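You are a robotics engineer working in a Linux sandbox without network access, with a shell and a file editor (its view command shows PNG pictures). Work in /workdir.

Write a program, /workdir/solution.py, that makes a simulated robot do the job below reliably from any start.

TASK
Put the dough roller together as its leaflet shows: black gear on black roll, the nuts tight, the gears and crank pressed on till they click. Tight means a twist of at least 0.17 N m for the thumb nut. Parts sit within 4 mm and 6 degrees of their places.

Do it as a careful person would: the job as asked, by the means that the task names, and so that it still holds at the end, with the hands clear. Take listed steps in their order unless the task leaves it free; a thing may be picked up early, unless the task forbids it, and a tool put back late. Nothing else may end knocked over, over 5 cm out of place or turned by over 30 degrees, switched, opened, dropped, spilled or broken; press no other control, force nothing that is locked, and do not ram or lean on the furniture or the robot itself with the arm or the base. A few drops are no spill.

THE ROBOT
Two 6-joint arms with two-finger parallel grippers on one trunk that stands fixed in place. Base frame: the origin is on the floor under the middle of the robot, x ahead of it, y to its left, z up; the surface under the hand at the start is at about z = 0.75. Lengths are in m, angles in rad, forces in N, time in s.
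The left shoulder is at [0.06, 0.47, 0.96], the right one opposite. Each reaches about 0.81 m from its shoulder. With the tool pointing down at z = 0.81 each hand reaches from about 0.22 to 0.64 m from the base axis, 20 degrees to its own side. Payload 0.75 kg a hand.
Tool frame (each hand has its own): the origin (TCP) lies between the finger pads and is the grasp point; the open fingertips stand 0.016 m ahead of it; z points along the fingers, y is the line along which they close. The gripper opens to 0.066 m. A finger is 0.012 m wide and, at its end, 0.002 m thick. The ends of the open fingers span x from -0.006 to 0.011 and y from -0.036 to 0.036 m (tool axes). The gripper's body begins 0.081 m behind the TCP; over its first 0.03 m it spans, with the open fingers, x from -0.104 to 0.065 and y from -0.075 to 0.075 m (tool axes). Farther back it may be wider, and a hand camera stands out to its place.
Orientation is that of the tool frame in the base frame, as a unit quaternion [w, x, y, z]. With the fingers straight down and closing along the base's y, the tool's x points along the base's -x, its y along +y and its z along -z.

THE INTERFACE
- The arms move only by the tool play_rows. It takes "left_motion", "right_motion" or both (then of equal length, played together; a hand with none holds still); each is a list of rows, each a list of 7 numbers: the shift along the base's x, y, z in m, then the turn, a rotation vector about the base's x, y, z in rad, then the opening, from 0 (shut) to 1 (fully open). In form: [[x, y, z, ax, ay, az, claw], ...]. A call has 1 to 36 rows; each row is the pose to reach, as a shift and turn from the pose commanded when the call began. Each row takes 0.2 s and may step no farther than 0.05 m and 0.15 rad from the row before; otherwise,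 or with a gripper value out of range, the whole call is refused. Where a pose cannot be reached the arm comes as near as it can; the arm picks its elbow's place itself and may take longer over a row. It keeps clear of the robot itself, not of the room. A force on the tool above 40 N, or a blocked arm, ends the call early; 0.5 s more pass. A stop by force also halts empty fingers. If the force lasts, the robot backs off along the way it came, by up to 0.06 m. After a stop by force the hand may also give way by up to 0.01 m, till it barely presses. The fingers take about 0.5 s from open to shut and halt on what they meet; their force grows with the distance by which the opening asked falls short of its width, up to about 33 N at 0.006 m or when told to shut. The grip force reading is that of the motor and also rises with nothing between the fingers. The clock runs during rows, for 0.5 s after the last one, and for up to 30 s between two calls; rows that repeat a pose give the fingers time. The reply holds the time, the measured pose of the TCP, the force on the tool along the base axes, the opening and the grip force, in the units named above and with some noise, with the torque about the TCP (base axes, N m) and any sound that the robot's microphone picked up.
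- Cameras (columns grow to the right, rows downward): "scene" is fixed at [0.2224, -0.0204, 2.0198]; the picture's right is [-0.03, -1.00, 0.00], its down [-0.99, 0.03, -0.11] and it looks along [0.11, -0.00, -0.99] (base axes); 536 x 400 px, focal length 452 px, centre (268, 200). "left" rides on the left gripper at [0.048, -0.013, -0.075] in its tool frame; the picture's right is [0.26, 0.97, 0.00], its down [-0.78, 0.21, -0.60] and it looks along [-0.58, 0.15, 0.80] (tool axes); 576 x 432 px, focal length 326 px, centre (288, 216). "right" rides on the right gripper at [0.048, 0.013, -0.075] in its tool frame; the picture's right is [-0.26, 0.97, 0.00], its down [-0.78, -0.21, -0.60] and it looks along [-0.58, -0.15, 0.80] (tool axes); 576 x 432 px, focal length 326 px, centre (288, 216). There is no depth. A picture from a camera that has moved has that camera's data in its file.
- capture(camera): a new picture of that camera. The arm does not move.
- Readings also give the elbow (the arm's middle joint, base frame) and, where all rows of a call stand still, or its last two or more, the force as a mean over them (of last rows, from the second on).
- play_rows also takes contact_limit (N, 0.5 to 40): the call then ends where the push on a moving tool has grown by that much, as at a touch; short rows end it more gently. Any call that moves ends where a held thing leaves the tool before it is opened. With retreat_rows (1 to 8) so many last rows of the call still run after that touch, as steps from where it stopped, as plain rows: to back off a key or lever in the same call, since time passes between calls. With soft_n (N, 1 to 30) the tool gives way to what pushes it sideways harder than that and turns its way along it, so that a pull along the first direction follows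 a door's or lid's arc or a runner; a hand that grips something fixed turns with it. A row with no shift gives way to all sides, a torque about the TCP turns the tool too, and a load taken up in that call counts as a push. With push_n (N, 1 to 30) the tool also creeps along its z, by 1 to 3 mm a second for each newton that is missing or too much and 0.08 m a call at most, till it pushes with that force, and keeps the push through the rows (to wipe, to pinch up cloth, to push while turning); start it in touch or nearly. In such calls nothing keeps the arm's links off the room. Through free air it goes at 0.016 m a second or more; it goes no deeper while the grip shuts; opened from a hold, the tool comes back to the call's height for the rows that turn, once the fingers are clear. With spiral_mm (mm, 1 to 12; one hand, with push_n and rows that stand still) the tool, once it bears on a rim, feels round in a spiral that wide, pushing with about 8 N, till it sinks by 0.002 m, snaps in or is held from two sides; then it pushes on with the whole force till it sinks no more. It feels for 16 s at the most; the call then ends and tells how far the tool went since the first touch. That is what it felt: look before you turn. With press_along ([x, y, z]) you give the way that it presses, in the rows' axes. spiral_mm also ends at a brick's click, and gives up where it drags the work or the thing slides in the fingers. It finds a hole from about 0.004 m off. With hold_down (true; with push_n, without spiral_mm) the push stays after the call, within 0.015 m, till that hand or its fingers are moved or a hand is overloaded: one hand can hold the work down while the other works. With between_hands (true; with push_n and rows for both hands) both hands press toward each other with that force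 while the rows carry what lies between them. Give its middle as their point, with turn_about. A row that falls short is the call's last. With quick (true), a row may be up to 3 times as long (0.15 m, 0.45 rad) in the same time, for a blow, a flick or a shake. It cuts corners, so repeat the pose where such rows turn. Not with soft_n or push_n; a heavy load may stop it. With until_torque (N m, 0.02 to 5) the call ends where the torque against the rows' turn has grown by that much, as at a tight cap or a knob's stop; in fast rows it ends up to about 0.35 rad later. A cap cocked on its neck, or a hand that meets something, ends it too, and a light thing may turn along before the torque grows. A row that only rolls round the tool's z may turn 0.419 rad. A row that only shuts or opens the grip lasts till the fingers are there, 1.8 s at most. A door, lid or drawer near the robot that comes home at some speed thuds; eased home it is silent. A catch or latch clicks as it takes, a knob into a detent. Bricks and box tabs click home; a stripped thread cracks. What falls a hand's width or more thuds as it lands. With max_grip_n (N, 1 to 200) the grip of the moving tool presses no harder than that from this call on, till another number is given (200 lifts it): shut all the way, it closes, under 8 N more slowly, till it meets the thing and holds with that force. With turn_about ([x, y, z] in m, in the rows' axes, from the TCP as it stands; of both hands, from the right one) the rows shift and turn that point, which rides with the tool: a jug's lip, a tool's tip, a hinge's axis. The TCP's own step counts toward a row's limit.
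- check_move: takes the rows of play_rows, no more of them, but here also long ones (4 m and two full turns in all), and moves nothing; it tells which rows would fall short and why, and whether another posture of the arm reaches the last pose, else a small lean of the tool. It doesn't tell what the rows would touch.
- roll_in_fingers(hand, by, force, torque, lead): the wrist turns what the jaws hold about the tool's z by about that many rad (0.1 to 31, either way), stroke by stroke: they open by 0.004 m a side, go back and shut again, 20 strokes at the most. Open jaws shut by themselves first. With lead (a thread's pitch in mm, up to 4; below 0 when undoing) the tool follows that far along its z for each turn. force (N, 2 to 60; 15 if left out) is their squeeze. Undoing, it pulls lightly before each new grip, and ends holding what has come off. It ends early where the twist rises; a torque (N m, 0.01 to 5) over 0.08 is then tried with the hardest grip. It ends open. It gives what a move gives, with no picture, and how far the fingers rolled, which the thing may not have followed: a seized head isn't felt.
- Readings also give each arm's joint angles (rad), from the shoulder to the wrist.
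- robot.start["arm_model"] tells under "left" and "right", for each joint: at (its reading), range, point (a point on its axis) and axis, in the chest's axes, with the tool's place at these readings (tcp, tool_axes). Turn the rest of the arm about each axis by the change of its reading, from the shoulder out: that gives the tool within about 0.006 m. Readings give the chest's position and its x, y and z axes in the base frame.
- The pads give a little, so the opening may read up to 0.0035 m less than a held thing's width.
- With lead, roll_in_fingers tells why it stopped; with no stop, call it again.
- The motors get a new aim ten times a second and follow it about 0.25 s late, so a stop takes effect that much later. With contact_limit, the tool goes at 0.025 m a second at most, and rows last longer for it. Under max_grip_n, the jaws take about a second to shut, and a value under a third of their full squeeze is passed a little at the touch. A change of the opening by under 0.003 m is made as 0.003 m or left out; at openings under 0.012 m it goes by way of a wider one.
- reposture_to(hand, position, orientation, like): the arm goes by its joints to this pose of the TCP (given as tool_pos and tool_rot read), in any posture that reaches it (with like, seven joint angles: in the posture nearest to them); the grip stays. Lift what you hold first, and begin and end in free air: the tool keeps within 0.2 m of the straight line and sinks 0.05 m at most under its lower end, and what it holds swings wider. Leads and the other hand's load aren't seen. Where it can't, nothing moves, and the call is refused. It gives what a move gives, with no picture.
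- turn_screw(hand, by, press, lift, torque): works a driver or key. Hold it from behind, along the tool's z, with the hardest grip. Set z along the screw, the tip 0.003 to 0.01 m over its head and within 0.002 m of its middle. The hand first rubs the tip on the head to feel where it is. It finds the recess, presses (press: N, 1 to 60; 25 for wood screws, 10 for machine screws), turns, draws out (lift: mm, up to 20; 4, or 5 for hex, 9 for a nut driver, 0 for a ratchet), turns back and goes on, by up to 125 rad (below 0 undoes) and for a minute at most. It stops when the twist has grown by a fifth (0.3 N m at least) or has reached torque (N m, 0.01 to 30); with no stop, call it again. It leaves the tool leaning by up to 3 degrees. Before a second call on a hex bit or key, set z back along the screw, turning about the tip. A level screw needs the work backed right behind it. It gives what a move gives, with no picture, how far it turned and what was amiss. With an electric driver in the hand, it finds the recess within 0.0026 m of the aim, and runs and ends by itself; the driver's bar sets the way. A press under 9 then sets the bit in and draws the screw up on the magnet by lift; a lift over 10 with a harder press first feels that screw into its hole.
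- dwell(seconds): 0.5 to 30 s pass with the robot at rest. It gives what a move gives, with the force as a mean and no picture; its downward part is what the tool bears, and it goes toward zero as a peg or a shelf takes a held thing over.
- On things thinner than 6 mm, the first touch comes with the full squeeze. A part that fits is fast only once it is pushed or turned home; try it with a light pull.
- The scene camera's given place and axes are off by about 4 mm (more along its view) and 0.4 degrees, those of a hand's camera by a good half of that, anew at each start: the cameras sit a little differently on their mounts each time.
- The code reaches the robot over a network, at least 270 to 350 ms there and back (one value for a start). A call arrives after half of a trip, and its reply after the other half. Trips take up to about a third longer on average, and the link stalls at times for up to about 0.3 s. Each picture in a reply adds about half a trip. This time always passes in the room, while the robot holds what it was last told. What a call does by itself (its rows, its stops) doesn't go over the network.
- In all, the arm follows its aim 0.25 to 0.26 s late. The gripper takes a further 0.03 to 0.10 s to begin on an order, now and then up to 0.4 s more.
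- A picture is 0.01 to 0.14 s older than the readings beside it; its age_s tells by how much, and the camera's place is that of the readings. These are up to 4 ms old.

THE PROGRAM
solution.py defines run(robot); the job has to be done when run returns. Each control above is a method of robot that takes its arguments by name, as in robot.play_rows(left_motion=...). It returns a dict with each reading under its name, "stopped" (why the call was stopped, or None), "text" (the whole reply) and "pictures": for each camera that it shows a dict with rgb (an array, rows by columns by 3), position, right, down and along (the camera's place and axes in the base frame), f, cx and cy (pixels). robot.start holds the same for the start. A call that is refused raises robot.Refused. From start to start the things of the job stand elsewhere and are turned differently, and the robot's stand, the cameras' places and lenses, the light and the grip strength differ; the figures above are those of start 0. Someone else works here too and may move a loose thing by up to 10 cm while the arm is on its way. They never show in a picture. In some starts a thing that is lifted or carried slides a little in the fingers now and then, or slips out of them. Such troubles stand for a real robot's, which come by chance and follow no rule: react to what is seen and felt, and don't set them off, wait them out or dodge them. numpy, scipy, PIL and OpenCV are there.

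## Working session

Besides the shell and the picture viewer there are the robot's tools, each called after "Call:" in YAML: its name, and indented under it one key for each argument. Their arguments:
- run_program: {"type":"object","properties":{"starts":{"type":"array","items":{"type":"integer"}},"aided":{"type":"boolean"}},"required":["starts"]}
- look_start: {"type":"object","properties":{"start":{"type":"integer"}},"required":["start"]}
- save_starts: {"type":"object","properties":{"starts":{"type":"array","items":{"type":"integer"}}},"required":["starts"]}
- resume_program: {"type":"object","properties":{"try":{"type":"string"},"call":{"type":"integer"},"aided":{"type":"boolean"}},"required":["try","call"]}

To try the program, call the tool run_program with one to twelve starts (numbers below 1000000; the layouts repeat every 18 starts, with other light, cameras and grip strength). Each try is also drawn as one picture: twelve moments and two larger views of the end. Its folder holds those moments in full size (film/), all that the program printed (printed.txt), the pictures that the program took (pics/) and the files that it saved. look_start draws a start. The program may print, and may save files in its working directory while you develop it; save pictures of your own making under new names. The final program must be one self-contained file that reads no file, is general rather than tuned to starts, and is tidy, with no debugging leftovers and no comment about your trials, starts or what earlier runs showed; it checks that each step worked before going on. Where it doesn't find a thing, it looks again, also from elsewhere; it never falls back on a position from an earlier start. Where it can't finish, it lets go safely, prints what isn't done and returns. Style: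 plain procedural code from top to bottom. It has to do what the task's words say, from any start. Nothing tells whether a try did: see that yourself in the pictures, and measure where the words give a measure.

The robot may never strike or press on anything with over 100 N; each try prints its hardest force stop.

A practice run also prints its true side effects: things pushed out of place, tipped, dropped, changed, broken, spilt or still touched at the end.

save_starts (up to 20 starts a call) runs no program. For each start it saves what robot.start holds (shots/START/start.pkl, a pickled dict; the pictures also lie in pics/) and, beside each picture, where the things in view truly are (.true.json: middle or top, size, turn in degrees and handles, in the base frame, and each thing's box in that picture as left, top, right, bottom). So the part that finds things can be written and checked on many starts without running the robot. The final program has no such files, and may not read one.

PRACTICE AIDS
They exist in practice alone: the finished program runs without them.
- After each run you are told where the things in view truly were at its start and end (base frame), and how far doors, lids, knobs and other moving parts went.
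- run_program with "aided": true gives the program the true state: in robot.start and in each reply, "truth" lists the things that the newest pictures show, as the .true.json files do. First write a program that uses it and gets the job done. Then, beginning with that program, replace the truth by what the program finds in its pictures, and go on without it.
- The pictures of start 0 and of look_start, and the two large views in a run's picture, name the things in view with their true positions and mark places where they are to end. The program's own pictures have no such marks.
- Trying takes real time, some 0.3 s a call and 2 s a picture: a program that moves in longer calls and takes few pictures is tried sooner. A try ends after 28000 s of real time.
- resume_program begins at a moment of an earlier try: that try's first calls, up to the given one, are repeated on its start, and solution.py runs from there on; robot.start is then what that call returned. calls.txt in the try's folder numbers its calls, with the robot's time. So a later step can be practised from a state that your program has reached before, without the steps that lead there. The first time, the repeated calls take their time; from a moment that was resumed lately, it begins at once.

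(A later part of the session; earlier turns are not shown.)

```bash
cd /workdir && cat src/77_pushing.py && cat src/90_job.py
```

```text
# ---------------------------------------------------------------- pushing a part to where it can be gripped

SHUT = dict(opening=0, width=0)
YAWS = np.radians(np.arange(-180, 180, 10))


def shut_hand_at(arm, tip):
    """A random pose of the shut hand with its tip at a spot, leaning outward as a far reach needs it."""
    out = tip - arm['shoulder']
    R = turns(2, np.arctan2(out[1], out[0]) + RNG.normal(0, 0.3)) @ turns(1, np.pi - RNG.uniform(0, 1.05)) @ turns(2, np.pi * RNG.integers(2))
    return pose(tip - R @ (0.003, 0, TIP), R)


def first_touch(tool, points, way):
    """How far along a way from this pose the shut hand is when it first touches some points, and the point that it touches."""
    local, distances = apply(inv(tool), points), np.arange(-0.04, 0.02, 0.001)
    shifts = distances[:, None, None] * (way @ tool[:3, :3])
    close = np.flatnonzero(hand_gap(local - shifts[4::8], 0).min(0) < 0.005)
    gaps = hand_gap(local[close] - shifts, 0)
    k = np.argmax(gaps.min(1, initial=1) < 0.0005)
    return (distances[k], points[close[gaps[k].argmin()]]) if k else (np.nan, None)


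def stroke(arm, thing, points, feet, way):
    """A random stroke of the shut hand that pushes a part this way, which turns it too.
    Returns the hand's first and last pose, the part's poses on the way and how doubtful the stroke is; None if it is of no use."""
    tip, toward = points[RNG.integers(len(points))], unit(way)
    tool = shut_hand_at(arm, tip)
    if tip[2] < floor_under(tip[None])[0] + 0.005 or not np.isfinite(postures(arm, tool)).any():
        return None
    near = nearby(points, tip[None], 0.04)
    distance, touch = first_touch(tool, near, toward)
    if touch is None:
        return None
    foot = touch + toward * 0.6 * (touch[2] - floor_under(touch[None])[0])
    tipping = max(0.004 - cv2.pointPolygonTest(feet, tuple(foot[:2] / MM), True) * MM, 0)
    spread, track = 0.85 * feet.reshape(-1, 2).std(0) * MM, [thing['T']]
    for share in np.arange(6) / 6:
        lever_arm = (touch + share * way - apply(track[-1], thing['shape']['middle'])) * (1, 1, 0)
        swing = np.cross(lever_arm, way / 6) / (spread @ spread + lever_arm @ lever_arm)
        track.append(nudged(track[-1], np.r_[way / 6, swing], touch + share * way))
    turned, tool = difference(track[-1], track[0])[5], shifted(tool, toward * distance)
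    errors = 0.004 * np.array([np.cross(toward, EZ), 0.6 * EZ])
    if abs(turned) < 1.1:
        return dict(first=shifted(tool, -0.008 * toward), last=shifted(tool, way), track=np.array(track), turned=turned, arm=arm,
                    doubt=150 * tipping + 0.5 * abs(turned) + 8 * norm(way),
                    misses=lambda: np.array([first_touch(shifted(tool, error), near, toward)[0] for error in np.vstack([errors, -errors])]))


def hindrance(placed, start, tree):
    """For sets of a part's points, the gap to other things and whether the part would have had to climb a step or leave the table."""
    gaps = np.minimum(tree.query(placed, distance_upper_bound=0.05)[0], placed[..., 1] - TABLE['right']).min(-1)
    climbing = floor_under(placed + 0.002 * unit(placed - start + 1e-9)) > np.maximum(start[:, 2] - 0.001, floor_under(start) + 0.001)
    return gaps, (climbing | ~on_table(placed, 0.01)).any(-1)


def reach_to(placed):
    return np.min([norm((placed.mean(-2) - arm['shoulder'])[..., :2]) for arm in ARMS.values()], 0)


def is_open(track, points, tree):
    placed = np.array([apply(T, points) for T in track])
    gaps, stuck = hindrance(placed[1:], placed[0], tree)
    return gaps.min() > min(tree.query(placed[0])[0].min() - 0.0005, 0.006) and not stuck.any() and reach_to(placed[-1]) < max(reach_to(placed[0]), 0.715)


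def way_left(points, tree):
    """For a part shifted by whole centimetres, how far it still has to slide, round what is in its way, to lie well within reach and in the open."""
    placed = points + np.dstack([*np.mgrid[-30:31, -30:31], np.zeros((61, 61))])[:, :, None] * 0.01
    gaps, stuck = hindrance(placed, points, tree)
    tolls = 0.06 * (stuck | (gaps < 0.004)) + 0.02 * (reach_to(placed) > 0.71)
    left = np.where((reach_to(placed) < 0.54) & (gaps > 0.025) & ~stuck, 0, 9.0)
    for _ in range(70):
        left = np.minimum(left, ndimage.grey_erosion(left, structure=-0.01 * np.hypot(*np.mgrid[-1:2, -1:2])) + tolls)
    return left


def turn_left(thing, grasps):
    """For a part turned on the spot by each of YAWS, how far it still has to turn to lie well for some hand."""
    places = [nudged(thing['T'], np.r_[0, 0, 0, yaw * EZ], middle_of(thing)) for yaw in YAWS]
    costs = (site(places, -0.045 * EZ, grasps)['least'] + [grasp['cost'] for grasp in grasps]).min((1, 2))
    costs = np.minimum(ndimage.maximum_filter1d(costs, 3, mode='wrap'), costs + 3)
    good = YAWS[costs < min(costs.min() + 2, 99)]
    return np.abs((YAWS[:, None] - good + np.pi) % (2 * np.pi) - np.pi).min(1, initial=np.pi)


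def is_sound(option, cloud):
    """Whether the arm can make a stroke, and the fingers meet the part squarely even if they are a little off."""
    option['q'], end = (stance(option['arm'], option[end], SHUT, -0.035 * EZ, cloud, 0.003)[1] for end in ('first', 'last'))
    if option['q'] is None or end is None or np.abs(option['q'] - end).max() > 1.2:
        return False
    misses = option['misses']()
    return bool(np.all(np.abs(misses[::2]) < 0.0045) and np.all(misses < 0.008))


def best_stroke(thing):
    """The stroke after which a part is easiest to pick up or, if it takes more than one, that with the most gain."""
    shape, cloud, options = thing['shape'], obstacles(thing), []
    own, tree, grasps = cloud_of(shape), cKDTree(cloud), grasps_of(shape)
    points = apply(thing['T'], own)
    heights = points[:, 2] - floor_under(points)
    feet = cv2.convexHull((points[heights < heights.min() + 0.003, :2] / MM).astype(np.float32))
    left, to_turn = way_left(evenly(points, 100), tree), turn_left(thing, grasps)
    arms = [arm for arm in ARMS.values() if norm((points - arm['shoulder'])[:, :2]).min() < 0.75]
    for k in range(2500 * len(arms)):
        option = stroke(arms[k % len(arms)], thing, points, feet, turns(2, RNG.uniform(0, 2 * np.pi))[0] * RNG.uniform(0.02, 0.085))
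        if option and is_open(option['track'], evenly(own, 150), tree):
            shift = apply(option['track'][-1], shape['middle']) - middle_of(thing)
            gain = np.clip(left[30, 30] - ndimage.map_coordinates(left, 30 + 100 * shift[:2, None], order=1)[0], -0.04, norm(shift))
            gain += 0.1 * (np.interp(0, YAWS, to_turn) - np.interp(option['turned'], YAWS, to_turn))
            options.append(dict(option, doubt=option['doubt'] - 25 * gain))
    options = sorted(options, key=lambda option: option['doubt'])[:500]
    if options:
        ends = site([option['track'][-1] for option in options], -0.045 * EZ, grasps, np.array([option['doubt'] for option in options]))
        goal = staging(shape, grasps, cloud)
        while holds := cheapest_way(ends, None, goal, grasps, cloud)[1]:
            if is_sound(options[holds[0]['place']], cloud):
                note('  strokes', len(options), holds[0]['grasp']['point'] * 1000)  #dev
                return options[holds[0]['place']]
            ends['least'][holds[0]['place']] = np.inf
    for option in options:
        if is_sound(option, cloud):
            return option
    raise Setback(f"no way to take hold of the {shape['name']}")


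def push_free(thing):
    """Slides or turns a part that can't be gripped as it lies."""
    best = best_stroke(thing)
    arm, first, last = best['arm'], best['first'], best['last']
    clear = shifted(last, 0.006 * unit(first[:3, 3] - last[:3, 3]))
    note('PUSH', thing['shape']['name'], arm['hand'], difference(best['track'][-1], thing['T']) * [1000, 1000, 1000, 57, 57, 57], first[:3, 2], apply(inv(thing['T']), apply(first, (0.003, 0, TIP))) * 1000)  #dev
    park(other_arm(arm))
    arm['claw'] = 0.0
    travel(arm, straight(arm, shifted(first, 0.035 * EZ), 0.02, best['q'])[-1])
    glide(arm, shifted(first, 0.004 * EZ), 0.008, 0.002)
    for tool, step in ((first, 0.003), (last, 0.004), (clear, 0.004), (shifted(clear, 0.03 * EZ), 0.008)):
        follow(arm, straight(arm, tool, step))
        note('  pushing', difference(tool_of(arm), tool)[:3] * 1000, felt(arm))  #dev
    thing.update(T=best['track'][-1], views=[])


# ---------------------------------------------------------------- the job

def easiest_part(steps):
    """The part to fetch next for one of these seats; one that was left half in comes first."""
    name = steps[0]['name']
    for step in steps:
        if step['thing']:
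            return step['thing']
    if not any(thing['state'] == 'loose' for thing in things_named(name)):
        take_stock(look_round(), 0.3)
    things = [thing for thing in things_named(name) if thing['state'] == 'loose']
    if not things:
        raise Setback(f'no {name} is to be seen')
    return things[0] if len(things) == 1 else min(things, key=lambda thing: min(plan(thing, steps)['cost'], 30) + thing.get('setbacks', 0))


def lying_on(points, margin, *ignored):
    """The loose parts that come within a margin of some points."""
    tree = cKDTree(points)
    return [thing for thing in loose_things() if not thing.get('started') and all(thing is not other for other in ignored)
            and tree.query(apply(thing['T'], cloud_of(thing['shape']))[:, :points.shape[1]])[0].min() < margin]


def is_overturned(thing):
    name, ups = thing['shape']['name'], twins_of(thing['shape'])[:, :3, :3] @ thing['T'][2, :3]
    return name in TOPPLES and np.max(ups @ np.transpose(STANDS[name])) < 0.7


def make_room(thing, steps):
    """Moves aside a loose part that keeps the hand from this one or from its seat; failing that, rights this one or slides it on."""
    spots = np.array([middle_of(thing)] + [(frame_pose() @ step['T'])[:3, 3] for step in steps])
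    others = sorted([other for other in loose_things() if other is not thing], key=lambda other: norm(spots - middle_of(other)).min())[:4]
    if plan(thing, steps, others)['cost'] == np.inf:
        return put_aside(thing, apply(frame_pose(), FOOTPRINT), TOPPLES[thing['shape']['name']]) if is_overturned(thing) else push_free(thing)
    for ignored in [[other] for other in others] + [others[:count] for count in range(2, len(others) + 1)]:
        if plan(thing, steps, ignored)['cost'] < np.inf:
            return put_aside(ignored[-1], (spots[:, None] + np.c_[circle(0.06), np.zeros(24)]).reshape(-1, 3))


def mount(arm, hold, step):
    """Puts the held part into its seat, lets go and checks it. A part that is left on its way in is marked as started."""
    thing, name, started = arm['held'], step['name'], arm['held'].get('started')
    if started:
        place = aligned(thing['shape'], step['T'], inv(frame_pose()) @ thing['T'])
    else:
        place = inv(frame_pose()) @ hold['T']
        come_before(arm, hold, place, step)
    thing['way'] = frame_pose()[:3, :3] @ step['way'] * (step['entry'] + 0.015)
    home = drive_home(arm, *start_in(arm, place, step, started), name)
    step['thing'], thing['started'] = thing, name in FASTENED
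    let_go(arm, thing['grasp']['opening'])
    if name == 'crank':
        call('dwell', seconds=25)
    offset = None if name in PRESSED and home else check_seat(arm, thing, step)
    if offset is None and name in FASTENED and home:
        offset, thing['T'] = np.zeros(6), frame_pose() @ step['T']
    if offset is None:
        thing['started'] = False
    elif (home or name in PRESSED and started) and is_seated(step, offset):
        step['done'], thing['state'], thing['started'] = True, 'fixed', False
    elif name in FASTENED:
        thing['started'] = norm(np.cross(offset[:3], step['way'])) < 0.004 and -offset[:3] @ step['way'] < step['entry'] - 0.003
    else:
        thing['started'] = name in ('tray', 'cover') and norm(offset[:3]) < 0.015


def work_on(steps):
    """One carry toward filling one of some seats for the same kind of part."""
    thing = easiest_part(steps)
    for other in lying_on(apply(frame_pose() @ steps[0]['T'], cloud_of(thing['shape'])), 0.003, thing, *things_named(steps[0]['name']))[:1]:
        return put_aside(other, apply(frame_pose(), FOOTPRINT))
    if thing.get('started'):
        steps = [step for step in steps if step['thing'] is thing]
    else:
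        inspect(thing)
    way = plan(thing, steps)
    note('PLAN', steps[0]['name'], round(float(way['cost']), 1), *(way['cost'] < np.inf and (way['start']['arm']['hand'], way['start']['grasp']['point'] * 1000, way['start']['tool'][:3, 2], way['end']['tool'][:3, 2], way['step'] and way['step']['T'][:2, 3] * 1000) or ()))  #dev
    if way['cost'] == np.inf and thing.get('started'):
        raise Setback(f"no way to take hold of the {steps[0]['name']} again")
    if way['cost'] == np.inf:
        return make_room(thing, steps)
    thing['setbacks'] = thing.get('setbacks', 0) + 1
    if thing['setbacks'] % 3 == 0 and 'way' not in thing and thing['shape']['round_about'] is None:
        return push_free(thing)
    arm, step = way['start']['arm'], way['step']
    pick(thing, way['start'])
    thing['setbacks'] = 0
    for other in steps:
        other['thing'] = thing if thing.get('started') else None
    if not step:
        way['start']['grasp']['cost'] += 0.2
        return set_down(arm, way['end'])
    keep(cam='state', state=state(), call=NOW['calls'], tag='picked')  #dev
    mount(arm, way['end'], step)
    note('STEP', step['name'], 'done' if step['done'] else 'NOT DONE')  #dev
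    keep(cam='state', state=state(), call=NOW['calls'], tag=step['name'])  #dev


def withdraw(arm):
    """Takes a hand out of a tight spot: a held part back along its way in, an empty hand back along its fingers."""
    thing = arm['held']
    if thing and not thing.get('started'):
        way, qs = way_out(thing), [arm['q']]
        for distance in np.arange(0.005, norm(way) + 0.04, 0.005):
            options = postures(arm, shifted(tool_of(arm), -unit(way) * distance))[0]
            qs += [q for q in options if np.abs(q - qs[-1]).max() < 0.3][:1]
        tight = np.flatnonzero(clearance(arm, qs, arm['width'], obstacles()) < 0.008)
        if len(tight) and len(qs) > 1:
            follow(arm, qs[1:tight[-1] + 3])
    elif thing or arm['claw'] == 0 or clearance(arm, arm['q'], arm['width'], obstacles())[0] < 0.004:
        let_go(arm, max(arm['width'] + 0.008, 0.02))


def recover():
    """After a setback: frees both hands and, if need be, finds the frame again."""
    for thing in things_named('tray', 'cover'):
        thing['started'] = False
    for arm in ARMS.values():
        for remedy in (check_grip, withdraw, lambda arm: arm['held'] and put_down(arm)):
            try:
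                remedy(arm)
            except Setback as setback:
                note('RECOVERY SETBACK', setback)  #dev
                continue
    if things_named('frame')[0].get('lost'):
        find_frame_again()
        things_named('frame')[0]['lost'] = False


def keep_trying(task, finished, attempts):
    """Repeats a task till it is finished, putting things right after each setback."""
    troubled = False
    for _ in range(attempts):
        try:
            if troubled:
                recover()
            if finished():
                break
            troubled = any(arm['held'] for arm in ARMS.values())
            if not troubled:
                task()
        except Setback as setback:
            note('SETBACK', setback)  #dev
            troubled = True
    return finished()


def assemble():
    for name in dict.fromkeys(step['name'] for step in STEPS):
        steps = [step for step in STEPS if step['name'] == name]
        if not keep_trying(lambda: work_on([step for step in steps if not step['done']]), lambda: all(step['done'] for step in steps), 10 + 6 * len(steps)):
            return


def get_ready():
    views = survey()
    if take_stock(views, 0.45):
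        take_stock(views + look_round(), 0.3)
    keep(cam='state', state=state(), call=NOW['calls'], tag='surveyed')  #dev
    keep_trying(bring_frame_near, lambda: norm(working_place()[:3, 3] - frame_pose()[:3, 3]) < 0.009, 12)
    keep(cam='state', state=state(), call=NOW['calls'], tag='ready')  #dev


def clear_hands():
    recover()
    for arm in ARMS.values():
        park(arm)


def run(robot):
    LINK['robot'] = robot
    set_up_arms(robot.start)
    try:
        get_ready()
        assemble()
        clear_hands()
    except Setback as setback:
        print(f'Stopped: {setback}.')
    missing = [step['name'] for step in STEPS if not step['done']]
    print('Not done: ' + ', '.join(missing) if missing else 'The dough roller is put together.')
```

```bash
cd /workdir && cat src/70_grasps.py src/72_planning.py
```

```text
# ---------------------------------------------------------------- how the parts are held and where they go

def pinch(point, axis, width, bites=(7,), cost=0.0, slack=6, pad=2.5, towards=None, spins=range(0, 360, 15), firm=True):
    """Two facing spots on a part, in mm. bites: how far the fingertips may reach past them; slack: the room beside each open finger;
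    spins: by how many degrees about the axis the fingers may point away from the direction towards; firm: fit for mounting."""
    axis = unit(axis)
    z = np.cross(EX if abs(axis[0]) < 0.9 else EY, axis) if towards is None else towards
    return dict(point=np.array(point) * MM, axis=axis, width=width * MM, bites=np.array(bites) * MM, cost=cost, pad=pad * MM, firm=firm,
                opening=np.clip(width + 2 * slack, 13, 66) * MM, turns=np.c_[np.cross(axis, z), axis, z] @ turns(1, np.radians(spins)))


def across_x(degrees):
    return np.array([0, np.cos(np.radians(degrees)), np.sin(np.radians(degrees))])


ROLL_PINCHES = [pinch((x, 0, 0), EY, 30, (7, 4), abs(x) / 12, 4) for x in (3, -12, 18)]
GEAR_PINCHES = [pinch((20.3, 0, 0), EY, 20.7, (5, 3), 0, 4), pinch((6, 0, 0), EY, 34, (6,), 1.5, 4), pinch((12.1, 0, 0), EX, 24.2, (7,), 2)]
PINCHES = {
    'frame': [pinch((x, y, 82), EY, 24.8, (8,)) for x in (-70.1, 70.1) for y in (-42.6, 42.6)] + [pinch((x, 0, 58), EX, 15.8, (8,), 0.3) for x in (-70.1, 70.1)],
    'tray': [pinch((x, 60.5, 12), across_x(-5), 4.2, (7, 4), abs(x) / 30, 5) for x in (0, -12, 12, -28, 28)]
            + [pinch((45.5, y, 12), across_x(-5)[[1, 0, 2]], 4.2, (7, 4), abs(y) / 30, 5) for y in (0, -30, 30)],
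    'block': [pinch((0, 0, 18), EX, 23, (9, 5)), pinch((0, 22, 9), EX, 23, (6,), 1.2), pinch((0, 0, 13), EZ, 26, (7,), 0.5), pinch((0, 25, 13), EZ, 26, (7,), 1.2)]
             + [pinch((x, 0, 22), EY, 59.2, (4, 2), 1.2) for x in (0, 2)],
    'drive roll': ROLL_PINCHES,
    'idler roll': ROLL_PINCHES,
    'bar': [pinch((0, 0, 15), EX, 12, (4.8, 2.5)), pinch((0, 0, 16), EY, 40, (5, 3), 0.5), pinch((3, 0, 18), EY, 40, (5, 3), 0.7), pinch((0, 0, 10), EZ, 20, (5,), 0.8), pinch((0, 32, 4), EX, 16, (3,), 1.5)],
    'nut': [pinch((0, 0, 11), EY, 24, (7, 4), 0, 5, 0), pinch((0, 0, 8.5), EZ, 17, (6,), 0.8)],
    'white gear': GEAR_PINCHES,
    'black gear': GEAR_PINCHES,
    'cover': [pinch((1, 0, 108), EY, 11.4, (8, 4), 0.6), pinch((1, 0, 108), EX, 20, (8, 4))]
             + [pinch((-7, y, z), EY, 2.5, (6,), 1.5) for y in (-37.75, 37.75) for z in (4, 50)] + [pinch((0, y, 60), EX, 31.4, (8,), 1.5) for y in (-36, 36)]
             + [pinch((14, y, 55), EY, width, (6,), 1.2, 3) for y, width in ((-31.15, 15.7), (15.4, 47.2))],
    'crank': [pinch((15.5, 0, 0), across_x(a), 19.8, (6, 4), 0, 5) for a in range(0, 180, 15)]
             + [pinch((x, 0, -52), across_x(a), 19.2, (6,), 1.5, 5) for a in range(0, 180, 45) for x in (22, 42)] + [pinch((7.25, 0, -26), EX, 4.5, (4,), 1.5)],
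    'guard': [pinch((x, 12, 54), EY, 27.9, (9,), abs(x) / 40) for x in (0, -30, 30)] + [pinch((x, 0, 36), EY, 3.8, (8,), 1) for x in (-42, 42)]
             + [pinch((x, 15, 54), EZ, 4, (5, 2), 0.5 + abs(x) / 60, 4) for x in (0, -44, 44)]
             + [pinch((x, y, z), across_x(a), width, (0, -1.2), cost + abs(x) / 30 + abs(spin) / 6, 4, 2.5, across_x(a - 90), [spin], spin == 0)
                for x in (0, -20, 20) for spin in (-15, 0, 15) for y, z, a, width, cost in ((7.35, 27.65, 78, 58, 1.5), (11.5, 27.4, 70, 60.8, 1))]
             + [pinch((x, 18.3, 54), EZ, 4, (0,), 3, 4, 3.2, EY, (38, -38), False) for x in (49.3, -49.3)],
    'chute': [pinch((x, y, 54.2 + 0.522 * (y + 25.2)), EX, 2.5, (4.5, 2.5), abs(y) / 40) for x in (-51.45, 51.45) for y in (-15, 3, 21)]
             + [pinch((x, 0, 12), EY, 3.6, (7,), 1 + abs(x) / 60) for x in (0, -45, 45)]
             + [pinch((0, y, 44.2 + 0.522 * (y + 25.2)), across_x(117.6), 2.7, (7,), 0.5) for y in (-17, 23)]}


def twins_of(shape):
    """The turns that leave a shape looking the same."""
    if shape['round_about'] is not None:
        return poses(np.zeros(3), turns(int(shape['round_about'].argmax()), np.radians(np.arange(0, 360, 15))))
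    return poses(np.zeros(3), turns(2, np.radians([0, 180] if shape['twofold'] else [0])))


def grasps_of(shape):
    """All grasps in which the gripper fits round a shape; 'tools' holds the tool's pose in the shape's axes for each twin."""
    if 'grasps' not in shape:
        shape['grasps'], points, known = [], np.vstack([shape['edge'], shape['skin'][::2]]), set()
        for spot in PINCHES[shape['name']]:
            for R in np.vstack([spot['turns'], spot['turns'] * (-1, -1, 1)]):
                for rank, bite in enumerate(spot['bites']):
                    tools = twins_of(shape) @ pose(spot['point'] - R @ (spot['pad'], 0, TIP - bite), R)
                    keys = {tuple(np.round(tool.ravel() * 2000 + 0.123)) for tool in tools}
                    if not keys & known:
                        known |= keys
                        held = apply(inv(tools[0]), points)
                        if hand_gap(held, spot['width']).min() > -0.0007 and hand_gap(np.vstack([held, held[::3] + 0.015 * EZ]), spot['opening']).min() > 0.0012:
                            shape['grasps'].append(dict(spot, tools=tools, cost=spot['cost'] + 0.3 * rank))
    return shape['grasps']


def seat(name, place, entry, way=-EZ):
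    """A part's place in the frame's axes, the way it goes in and how far before its place it first meets something (mm)."""
    return dict(name=name, T=pose(np.array(place) * MM), entry=entry * MM, way=way, thing=None, done=False, checks=0)


STEPS = ([seat('tray', (0, 0, 11.5), 77)] + [seat('block', (x, 0, 66), 26) for x in (-70.1, 70.1)]
         + [seat('idler roll', (0, 15.5, 84), 20), seat('drive roll', (0, -15.5, 84), 20)] + [seat('bar', (x, 0, 92), 22) for x in (-70.1, 70.1)]
         + [seat('nut', (x, y, 100), 14) for x, y in ((70.1, 44.1), (-70.1, -44.1), (-70.1, 44.1), (70.1, -44.1))]
         + [seat('black gear', (87, 15.5, 84), 22.5, -EX), seat('white gear', (87, -15.5, 84), 50.5, -EX), seat('cover', (98.6, 0, 11.5), 106),
            seat('crank', (117, -15.5, 84), 20.5, -EX), seat('guard', (0, -46.1, 60.5), 27.5), seat('chute', (0, 46.1, 60.5), 27.5)])
PRESSED = ('black gear', 'white gear', 'crank')
FASTENED = PRESSED + ('nut',)


def frame_pose():
    return things_named('frame')[0]['T']


# ---------------------------------------------------------------- planning who carries a part, and by way of where

HANDS = ('left', 'right')
STAND_OFF = 0.045
HOP_COST = 3.0
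STANDS = {'drive roll': (), 'idler roll': (), 'white gear': (EX, -EX, EZ), 'black gear': (EX, -EX, EZ), 'block': (EZ, EX, EY), 'nut': (EZ, EX),
          'bar': (EZ, EX), 'cover': (EZ, EX, -EX), 'guard': KINDS['guard']['rests'][:1], 'chute': KINDS['chute']['rests'][:2]}
# An overturned part is set down askew, with one of these directions up, and falls from there into a pose in which it stands.
TOPPLES = {'guard': unit([(0.35, -0.25, 0.9), (-0.35, -0.25, 0.9), (0, -0.87, -0.5)]), 'bar': unit([(0.77, 0, -0.64)])}


def backed(tool, distance):
    return shifted(tool, -distance * tool[:3, 2])


def posture_cost(q):
    """Postures are poor with the elbow stretched, the wrist straight or a joint near its end."""
    ends = np.minimum(q - LOW, HIGH - q)[..., 3:].min(-1)
    cost = (8 * np.maximum(0.8 - q[..., 2], 0) ** 2 + 10 * np.maximum(0.6 - np.abs(q[..., 4]), 0) ** 2 + 20 * np.maximum(0.35 - ends, 0) ** 2
            + 100 * np.maximum(q[..., 1] - HIGH[1] + 0.12, 0) ** 2 + 0.3 * (np.abs(q[..., 3]) > 1.9))
    return np.where((q[..., 2] > 0.45) & (np.abs(q[..., 4]) > 0.22) & (ends > 0.1), cost, np.inf)


def lean_cost(tools, way):
    return 0.8 * (1 - tools[..., :3, 2] @ unit(way))


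def stance(arm, tool, grasp, way, cloud, stand_off=STAND_OFF, caution=1):
    """The cost and posture of holding a part that comes or leaves along the way, with room for the open hand to come and go."""
    tools = np.array([tool, backed(tool, stand_off / 3), backed(tool, stand_off), shifted(tool, -way / 2), shifted(tool, -way)])
    gap = hand_room(tools[:1], grasp['opening'], cloud, 0.006)[0]
    if gap < 0.0008:
        return np.inf, None
    qs = postures(arm, tools)
    costs = np.where(np.abs(qs - qs[0]).max((0, 2)) < 0.8, posture_cost(qs[0]), np.inf)
    costs[~((qs[..., 2] > 0.38) & (qs[..., 4] * np.sign(qs[0, :, 4]) > 0.15)).all(0)] = np.inf
    for k in np.argsort(costs):
        if costs[k] < np.inf and arm_room(arm, qs[:, k], True).min() > 0.008:
            gap = min(gap, hand_room(tools[1:3], grasp['opening'], cloud, 0.006).min(), hand_room(tools[[0, 3, 4]], grasp['width'], cloud, 0.006).min())
            if gap > 0.0008:
                return lean_cost(tool, way) + caution * (costs[k] + 0.08 * max(5 - gap / MM, 0) ** 2), qs[0, k]
    return np.inf, None


def site(places, way, grasps, extra=0.0, caution=1):
    """Some poses of a part, with a first, hopeful cost for each hand, grasp and twin. With caution, awkward holds cost more."""
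    places, tools = np.reshape(places, (-1, 4, 4)), np.array([grasp['tools'] for grasp in grasps])
    costs = np.full((len(places), 2) + tools.shape[:2], np.inf, np.float32)
    corners = np.c_[hand_points(0.013)[[0, 1, 2, 3, 4, 5, 6, 7] + list(range(48, 84))], np.ones(44)]
    for k, T in enumerate(places):
        placed = T @ tools
        fits = (placed[..., 2, :] @ corners.T).min(-1) > TABLE_Z - 0.003
        for h, hand in enumerate(HANDS):
            near = fits & (norm(placed[..., :3, :] @ (0, 0, -0.2, 1) - ARMS[hand]['shoulder']) < 0.603)
            if near.any():
                costs[k, h][near] = caution * posture_cost(postures(ARMS[hand], placed[near])).min(1) + lean_cost(placed[near], way)
    extra = np.zeros(len(places)) + extra
    costs += extra[:, None, None, None]
    return dict(places=places, way=way, extra=extra, costs=costs, least=costs.min(3), known={}, stand_off=STAND_OFF, caution=caution, surcharge=0)


def free_spots(radius, cloud, keep_out):
    """Flat, free spots for a thing of this size: some near each arm and some that both may reach. Also how tight each is."""
    cells = MAP[::3, ::3].reshape(-1, 3).astype(float)
    ring = cells[:, None] + np.c_[circle(radius + 0.004, sides=8), np.zeros(8)]
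    floors = floor_under(ring)
    cells[:, 2] = floors[:, 0]
    freedom = np.minimum(cKDTree(np.vstack([cloud, keep_out])[:, :2]).query(cells[:, :2])[0] - radius, room_gap(cells + 0.1 * EZ) - radius)
    good = (np.ptp(floors, axis=1) == 0) & (cells[:, 2] < BOARD_Z + 0.001) & on_table(cells, radius + 0.012) & (freedom > 0.006)
    good &= room_gap(ring + 0.02 * EZ).min(1) > 0.004
    cells, tightness = cells[good], np.maximum(1 - freedom[good] / 0.05, 0)
    left, right = (norm(cells - ARMS[hand]['shoulder'] * (1, 1, 0) - cells * EZ) for hand in HANDS)
    chosen = []
    for distance, count in ((np.abs(left - 0.45), 3), (np.abs(right - 0.45), 3), (np.maximum(left, right), 4), (left + right + np.maximum(left - 0.57, 0) * 3, 2),
                            (left + right + np.maximum(right - 0.57, 0) * 3, 2)):
        merits = -distance - 0.08 * tightness ** 2
        for _ in range(count if len(cells) else 0):
            for k in chosen:
                merits[norm(cells - cells[k]) < 0.05] = -np.inf
            chosen += [merits.argmax()] * int(merits.max() > -np.inf)
    return cells[chosen], tightness[chosen]


def staging(shape, grasps, cloud, keep_out=np.zeros((0, 3)), ups=None):
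    """Poses in which a part may be put down for a while: those in which it stands firmly, or with the given directions up."""
    places, extra = [], []
    for up in STANDS.get(shape['name'], shape['rests']) if ups is None else ups:
        corners = (shape['corners'] - shape['middle']) @ upright_turn(up).T
        turning = shape['round_about'] is None or abs(up @ shape['round_about']) < 0.9
        yaws = turns(2, np.radians(np.arange(0, 180 if shape['twofold'] and up[2] > 0.9 else 360, 30 if turning else 360)))
        for spot, tightness in zip(*free_spots(norm(corners[:, :2]).max(), cloud, keep_out)):
            for R in yaws @ upright_turn(up):
                places.append(pose(spot - corners[:, 2].min() * EZ - R @ shape['middle'], R))
                extra.append(0.3 * tightness)
    return site(places, -0.04 * EZ, grasps, np.array(extra), 3)


def settle(where, k, h, g, grasps, cloud):
    """Checks the best twin of a hopeful entry in full. Returns the cost, the tool's pose and the posture once it has stood the check."""
    twin = where['costs'][k, h, g].argmin()
    if (k, h, g, twin) in where['known']:
        return where['known'][k, h, g, twin]
    tool = where['places'][k] @ grasps[g]['tools'][twin]
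    cost, q = stance(ARMS[HANDS[h]], tool, grasps[g], where['way'], nearby(cloud, tool[None, :3, 3], 0.27), where['stand_off'], where['caution'])
    where['known'][k, h, g, twin] = dict(tool=tool, q=q, T=tool @ inv(grasps[g]['tools'][0]), arm=ARMS[HANDS[h]], grasp=grasps[g], place=k)
    where['costs'][k, h, g, twin] = cost + where['extra'][k]
    where['least'][k, h, g] = where['costs'][k, h, g].min()
    return None


def cheapest_way(start, between, goal, grasps, cloud):
    """The cheapest chain of holds from the start to the goal, through up to three places between. Returns its cost and its holds."""
    own = np.array([grasp['cost'] for grasp in grasps], np.float32)
    for _ in range(3000):
        onward, resting = [goal['least'].min(0, initial=np.inf) + goal['surcharge'] + own], []
        for _ in range(3 if between and len(between['places']) else 0):
            resting.append((between['least'] + onward[-1]).min((1, 2)))
            onward.append((between['least'] + resting[-1][:, None, None]).min(0) + own + HOP_COST)
        totals = start['least'].min(0) + np.array(onward)
        hops, h, g = np.unravel_index(totals.argmin(), totals.shape)
        if totals.min() == np.inf:
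            break
        entries = [(start, start['least'][:, h, g].argmin(), h, g)]
        for level in range(hops - 1, -1, -1):
            k = (between['least'][:, h, g] + resting[level]).argmin()
            entries.append((between, k, h, g))
            h, g = np.unravel_index((between['least'][k] + onward[level]).argmin(), onward[level].shape)
            entries.append((between, k, h, g))
        entries.append((goal, goal['least'][:, h, g].argmin(), h, g))
        holds = [settle(*entry, grasps, cloud) for entry in entries]
        if all(holds):
            return totals.min(), holds
    return np.inf, None


def is_along_stud(grasp):
    return grasp['tools'][0][2, 2] < -0.99


def seat_site(thing, steps, grasps):
    """Some seats for one kind of part as a goal. The crank may go on turned about its shaft.
    A nut that is held askew can only be set on its stud, to be taken anew from above."""
    step, places = steps[0], frame_pose() @ np.array([step['T'] for step in steps])
    way = frame_pose()[:3, :3] @ step['way']
    if step['name'] == 'crank':
        angles = np.radians(np.arange(-120, 121, 15))
        return site(places @ poses(np.zeros(3), turns(0, angles)), way * (step['entry'] + 0.015), grasps, 0.5 * np.abs(angles))
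    goal = site(places, way * (step['entry'] + 0.015), grasps)
    goal['surcharge'] = np.where([grasp['firm'] for grasp in grasps], 0, np.inf)
    if step['name'] == 'guard':
        goal['stand_off'] = 0.2 * STAND_OFF
    if step['name'] == 'nut':
        goal['surcharge'] = np.where([is_along_stud(grasp) for grasp in grasps], 0, np.inf if thing.get('started') else HOP_COST - 0.5)
    return goal


def plan(thing, steps, ignored=()):
    """The first carry toward one of some seats: the holds at its start and end, and the step if the end is that step's seat."""
    grasps, cloud = grasps_of(thing['shape']), obstacles(thing, *ignored)
    start, goal = site(thing['T'], way_out(thing), grasps), seat_site(thing, steps, grasps)
    cost, holds = cheapest_way(start, None, goal, grasps, cloud)
    if cost > HOP_COST + 1.5 and not thing.get('started'):
        cost, holds = cheapest_way(start, staging(thing['shape'], grasps, cloud), goal, grasps, cloud)
    if not holds:
        return dict(cost=np.inf)
    return dict(cost=cost, start=holds[0], end=holds[1], step=steps[holds[1]['place'] % len(steps)] if len(holds) == 2 else None)


def way_out(thing):
    """The way along which a part came to where it is: back along it the part comes free. A started part is only eased."""
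    way = thing.get('way', -0.045 * EZ)
    return unit(way) * (1e-4 if thing['shape']['name'] in FASTENED else 0.011) if thing.get('started') else way
```

```bash
cd /workdir && cat src/75_handling.py
```

```text
# ---------------------------------------------------------------- picking up and putting down

def sight(thing):
    """Looks once more at a part that the hand is about to take. Returns its pose as this hand sees it from here."""
    shape, views, others = thing['shape'], thing['views'], all_but(thing)
    if thing.get('started') and shape['name'] == 'tray':
        return frame_seen(views[-1]) @ inv(frame_pose()) @ thing['T']
    lean = 0.004 if lies_flat(shape, thing['T']) else 0.05
    found = fit(views, shape, thing['T'], belief([0.004] * 3 + [lean, lean, 0.1]), (10, 7, 5, 3, 2), others, 1.8)
    last = judge(views[-1:], shape, dict(counts=found['counts'][-1:], edges=found['edges'][-1:], seen=found['seen'][-1:]), others)
    note('  sight', round(last['quality'], 2), found['counts'][-1], difference(found['seen'][-1], thing['T'])[:3] * 1000)  #dev
    snap('sight', views[-1:], shape, found['seen'][-1:])  #dev
    if last['quality'] < 0.3 or mismatch(shape, found['seen'][-1], thing['T']) > 0.012:
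        raise Setback(f"the {shape['name']} is not where it was")
    return aligned(shape, found['seen'][-1], thing['T'])


def grip(arm, grasp):
    """Shuts the fingers and checks that they have met something as wide as the grasp."""
    set_fingers(arm, 0, 2)
    note('  grip', round(arm['width'] * 1000, 1), 'of', round(grasp['width'] * 1000, 1))  #dev
    return max(grasp['width'] - 0.005, 0.3 * grasp['width']) < arm['width'] < grasp['width'] + 0.004


def let_go(arm, opening):
    """Eases the arm, opens the fingers and draws the hand back."""
    thing, arm['held'] = arm['held'], None
    if thing:
        thing.update(T=tool_of(arm) @ thing['in hand'], state='loose', views=[])
    follow(arm, arm['q'], hold=0)
    set_fingers(arm, opening, 2)
    tools = np.array([backed(tool_of(arm), share * STAND_OFF) for share in (1, 0.7, 0.4, 0.2)])
    rooms = np.where(np.isfinite(postures(arm, tools)).any((1, 2)), hand_room(tools, opening, obstacles()), -1)
    glide(arm, tools[np.minimum(rooms, 0.003).argmax()], 0.008)


def approach(thing, hold):
    """Brings the open hand round a part, steered by its camera. Returns the part's pose as the hand last saw it."""
    arm, grasp, shape = hold['arm'], hold['grasp'], thing['shape']
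    on_part, T = inv(thing['T']) @ hold['tool'], thing['T']
    park(other_arm(arm))
    arm['claw'] = grasp['opening'] / OPEN
    travel(arm, straight(arm, backed(hold['tool'], STAND_OFF), 0.02, hold['q'])[-1])
    near = 0.004 + min(0.02, np.max(TIP - apply(inv(on_part), shape['corners'])[:, 2]))
    for distance in (near + 0.004, near):
        thing['views'] = thing['views'][-3:] + [look(arm['hand'])]
        T = sight(thing)
        tool = T @ on_part
        if distance > near:
            glide(arm, backed(tool, distance))
        else:
            line_up(arm, backed(tool, distance), tool[:3, 3], tool[:3, 2], 0.02, max(0.0005, (grasp['opening'] - grasp['width']) / 12))
    low = room_gap(apply(hold['tool'], hand_points(grasp['opening'])[:8])).min() < 0.0012
    glide(arm, shifted(tool, -0.004 * EZ * low), 0.005, None if low else 0.0012)
    note('  at grasp', difference(tool_of(arm), tool)[:3] * 1000, 'low' * int(low))  #dev
    return T


def centred(tool, T, grasp):
    """The part's pose in tool axes once the shutting fingers have squared it between them."""
    in_hand = inv(tool) @ T
    planned = inv(grasp['tools'][0])
    point, axis = apply(in_hand, grasp['point']), in_hand[:3, :3] @ planned[1, :3]
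    return nudged(in_hand, np.r_[-point[1] * EY, np.cross(axis, EY)], point)


def has_lost(arm):
    return arm['width'] < max(arm['held']['gripped'] - 0.0045, 0.4 * arm['held']['gripped'])


def check_grip(arm):
    """Notices if the fingers have lost what they held."""
    thing = arm['held']
    if thing and has_lost(arm):
        T = tool_of(arm) @ thing['in hand']
        corners = apply(T, thing['shape']['corners'])
        thing.update(state='loose', started=False, views=[], T=shifted(T, -EZ * (corners[:, 2] - floor_under(corners)).min()))
        thing.pop('way', None)
        thing['grasp']['cost'] += 1
        arm['held'] = None
        raise Setback(f"the {thing['shape']['name']} has slipped out of the fingers")


def is_blinded(arm):
    """A held tray or chute fills the picture of the hand's camera with bare metal."""
    return arm['held']['shape']['name'] in ('tray', 'chute')


def see_held(arm, view):
    """Finds the held part's pose in the fingers. It is taken to lie as it was gripped unless the picture clearly says otherwise;
    the bigger the change, the clearer it has to be, and a big one leaves the pose in doubt."""
    check_grip(arm)
    thing, tool = arm['held'], tool_pose(arm, view['joints'][arm['hand']])
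    if is_blinded(arm):
        thing['T'] = tool @ thing['in hand']
        return
    shape, expected, pad = thing['shape'], tool @ thing['as gripped'], apply(tool, (0, 0, 0.01))
    L, others = lever(expected[:3, 3], pad), all_but(thing)

    def fitted(slide, spin, spreads, reaches):
        guess = nudged(expected, np.r_[tool[:3, [0, 2]] @ slide, spin * tool[:3, 1]], pad)
        return judge([view], shape, fit([view], shape, guess, L.T @ belief(spreads, tool[:3, :3]) @ L, reaches, others, 0.05), others)

    def merit(slid):
        return slid['quality'] - min(8 * mismatch(shape, slid['T'], found['T']), 0.12)
    found = fitted((0, 0), 0, [0.001, 0.0003, 0.001, 0.005, 0.006, 0.005], (9, 6, 4, 3, 2))
    poor = int(found['quality'] < 0.9 * thing.get('held quality', 0.62))
    fits = [fitted((0, 0), spin, [0.002, 0.0004, 0.002, 0.04, 0.06, 0.03], (16, 11, 7, 4, 3, 2)) for spin in [0] + [0.1, -0.1, 0.25, -0.25] * poor]
    fits += [fitted(slide, 0, [0.003, 0.0004, 0.003, 0.01, 0.02, 0.01], (14, 10, 7, 4, 3, 2)) for slide in list(circle(0.006, sides=6)) * poor]
    slid = max(fits, key=merit)
    note('  held', round(found['quality'], 2), round(slid['quality'], 2), found['counts'], len(fits), *[difference(inv(tool) @ aligned(shape, f['T'], expected), thing['as gripped']) * [1000, 1000, 1000, 57, 57, 57] for f in (found, slid)], round(arm['width'] * 1000, 1))  #dev
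    if merit(slid) > max(found['quality'] + 0.03, 0.27):
        if mismatch(shape, slid['T'], found['T']) > 0.003:
            thing.update({'correction': np.eye(4), 'in doubt': True})
            note('  SLID', round(mismatch(shape, slid['T'], found['T']) * 1000, 1))  #dev
        found = slid
        thing['as gripped'] = inv(tool) @ aligned(shape, slid['T'], expected)
    snap('held', [view], shape, found['seen'], others)  #dev
    if found['quality'] > 0.25:
        thing['in hand'] = inv(tool) @ aligned(shape, found['T'], expected) @ thing['correction']
        thing['held quality'] = max(found['quality'], thing.get('held quality', 0.62) - 0.03)
    thing['T'] = tool @ thing['in hand']


def pick(thing, hold):
    arm, grasp = hold['arm'], hold['grasp']
    twin = inv(thing['T']) @ hold['T']
    T = approach(thing, hold) @ twin
    tool = tool_of(arm)
    if not grip(arm, grasp):
        grasp['cost'] += 0.5
        let_go(arm, grasp['opening'])
        raise Setback(f"the fingers missed the {thing['shape']['name']}")
    thing.pop('held quality', None)
    thing.update({'state': 'held', 'gripped': arm['width'], 'grasp': grasp, 'correction': np.eye(4), 'in doubt': False})
    thing.setdefault('first place', hold['T'])
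    thing['in hand'] = thing['as gripped'] = centred(tool, T, grasp)
    arm['held'] = thing
    glide(arm, shifted(tool_of(arm), -way_out(thing)), 0.006)
    thing.pop('way', None)
    see_held(arm, look(arm['hand']))


def tool_for(arm, T):
    return T @ inv(arm['held']['in hand'])


def carry_to(arm, T, like):
    """Carries the held part through free air to a pose and looks at it there."""
    travel(arm, nearest_posture(arm, tool_for(arm, T), like))
    view = look(arm['hand'])
    see_held(arm, view)
    return view


def set_down(arm, hold):
    """Stands the held part on the table."""
    thing = arm['held']
    thing.pop('way', None)
    carry_to(arm, shifted(hold['T'], 0.035 * EZ), hold['q'])
    glide(arm, tool_for(arm, shifted(hold['T'], 0.004 * EZ)), 0.008)
    for depth in (0.003, 0.006):
        goal = tool_for(arm, shifted(hold['T'], -depth * EZ))
        follow(arm, straight(arm, goal, 0.002))
        note('  down', depth, difference(tool_of(arm), goal)[:3] * 1000)  #dev
        if tool_of(arm)[2, 3] - goal[2, 3] > 0.002:
            break
    let_go(arm, thing['grasp']['opening'])
    thing['T'] = settled(thing['shape'], thing['T'])


def put_down(arm):
    """Frees the hand: stands the part on a free spot, puts a roll back on its rack or, failing all else, lays the part down as it hangs."""
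    thing, cloud, h = arm['held'], obstacles(), HANDS.index(arm['hand'])
    shape = thing['shape']
    grasps = [dict(thing['grasp'], tools=twins_of(shape) @ inv(thing['in hand']))]
    hanging = unit(np.vstack([-EZ, np.c_[circle(0.6, sides=4), -np.ones(4)]]) @ thing['in hand'][:3, :3])
    for ups in (None, shape['rests'], hanging):
        on_rack = 'roll' in shape['name'] and ups is None
        where = site(thing['first place'], -0.045 * EZ, grasps) if on_rack else staging(shape, grasps, cloud, ups=ups)
        for _ in range(3):
            hold = None
            while not hold and where['least'][:, h].min(initial=np.inf) < np.inf:
                hold = settle(where, where['least'][:, h, 0].argmin(), h, 0, grasps, cloud)
            if not hold:
                break
            try:
                return set_down(arm, hold)
            except Setback as setback:
                note('  not put down', setback)  #dev
                if not arm['held']:
                    return
                where['least'][norm(where['places'][:, :3, 3] - hold['T'][:3, 3]) < 0.03] = np.inf
```

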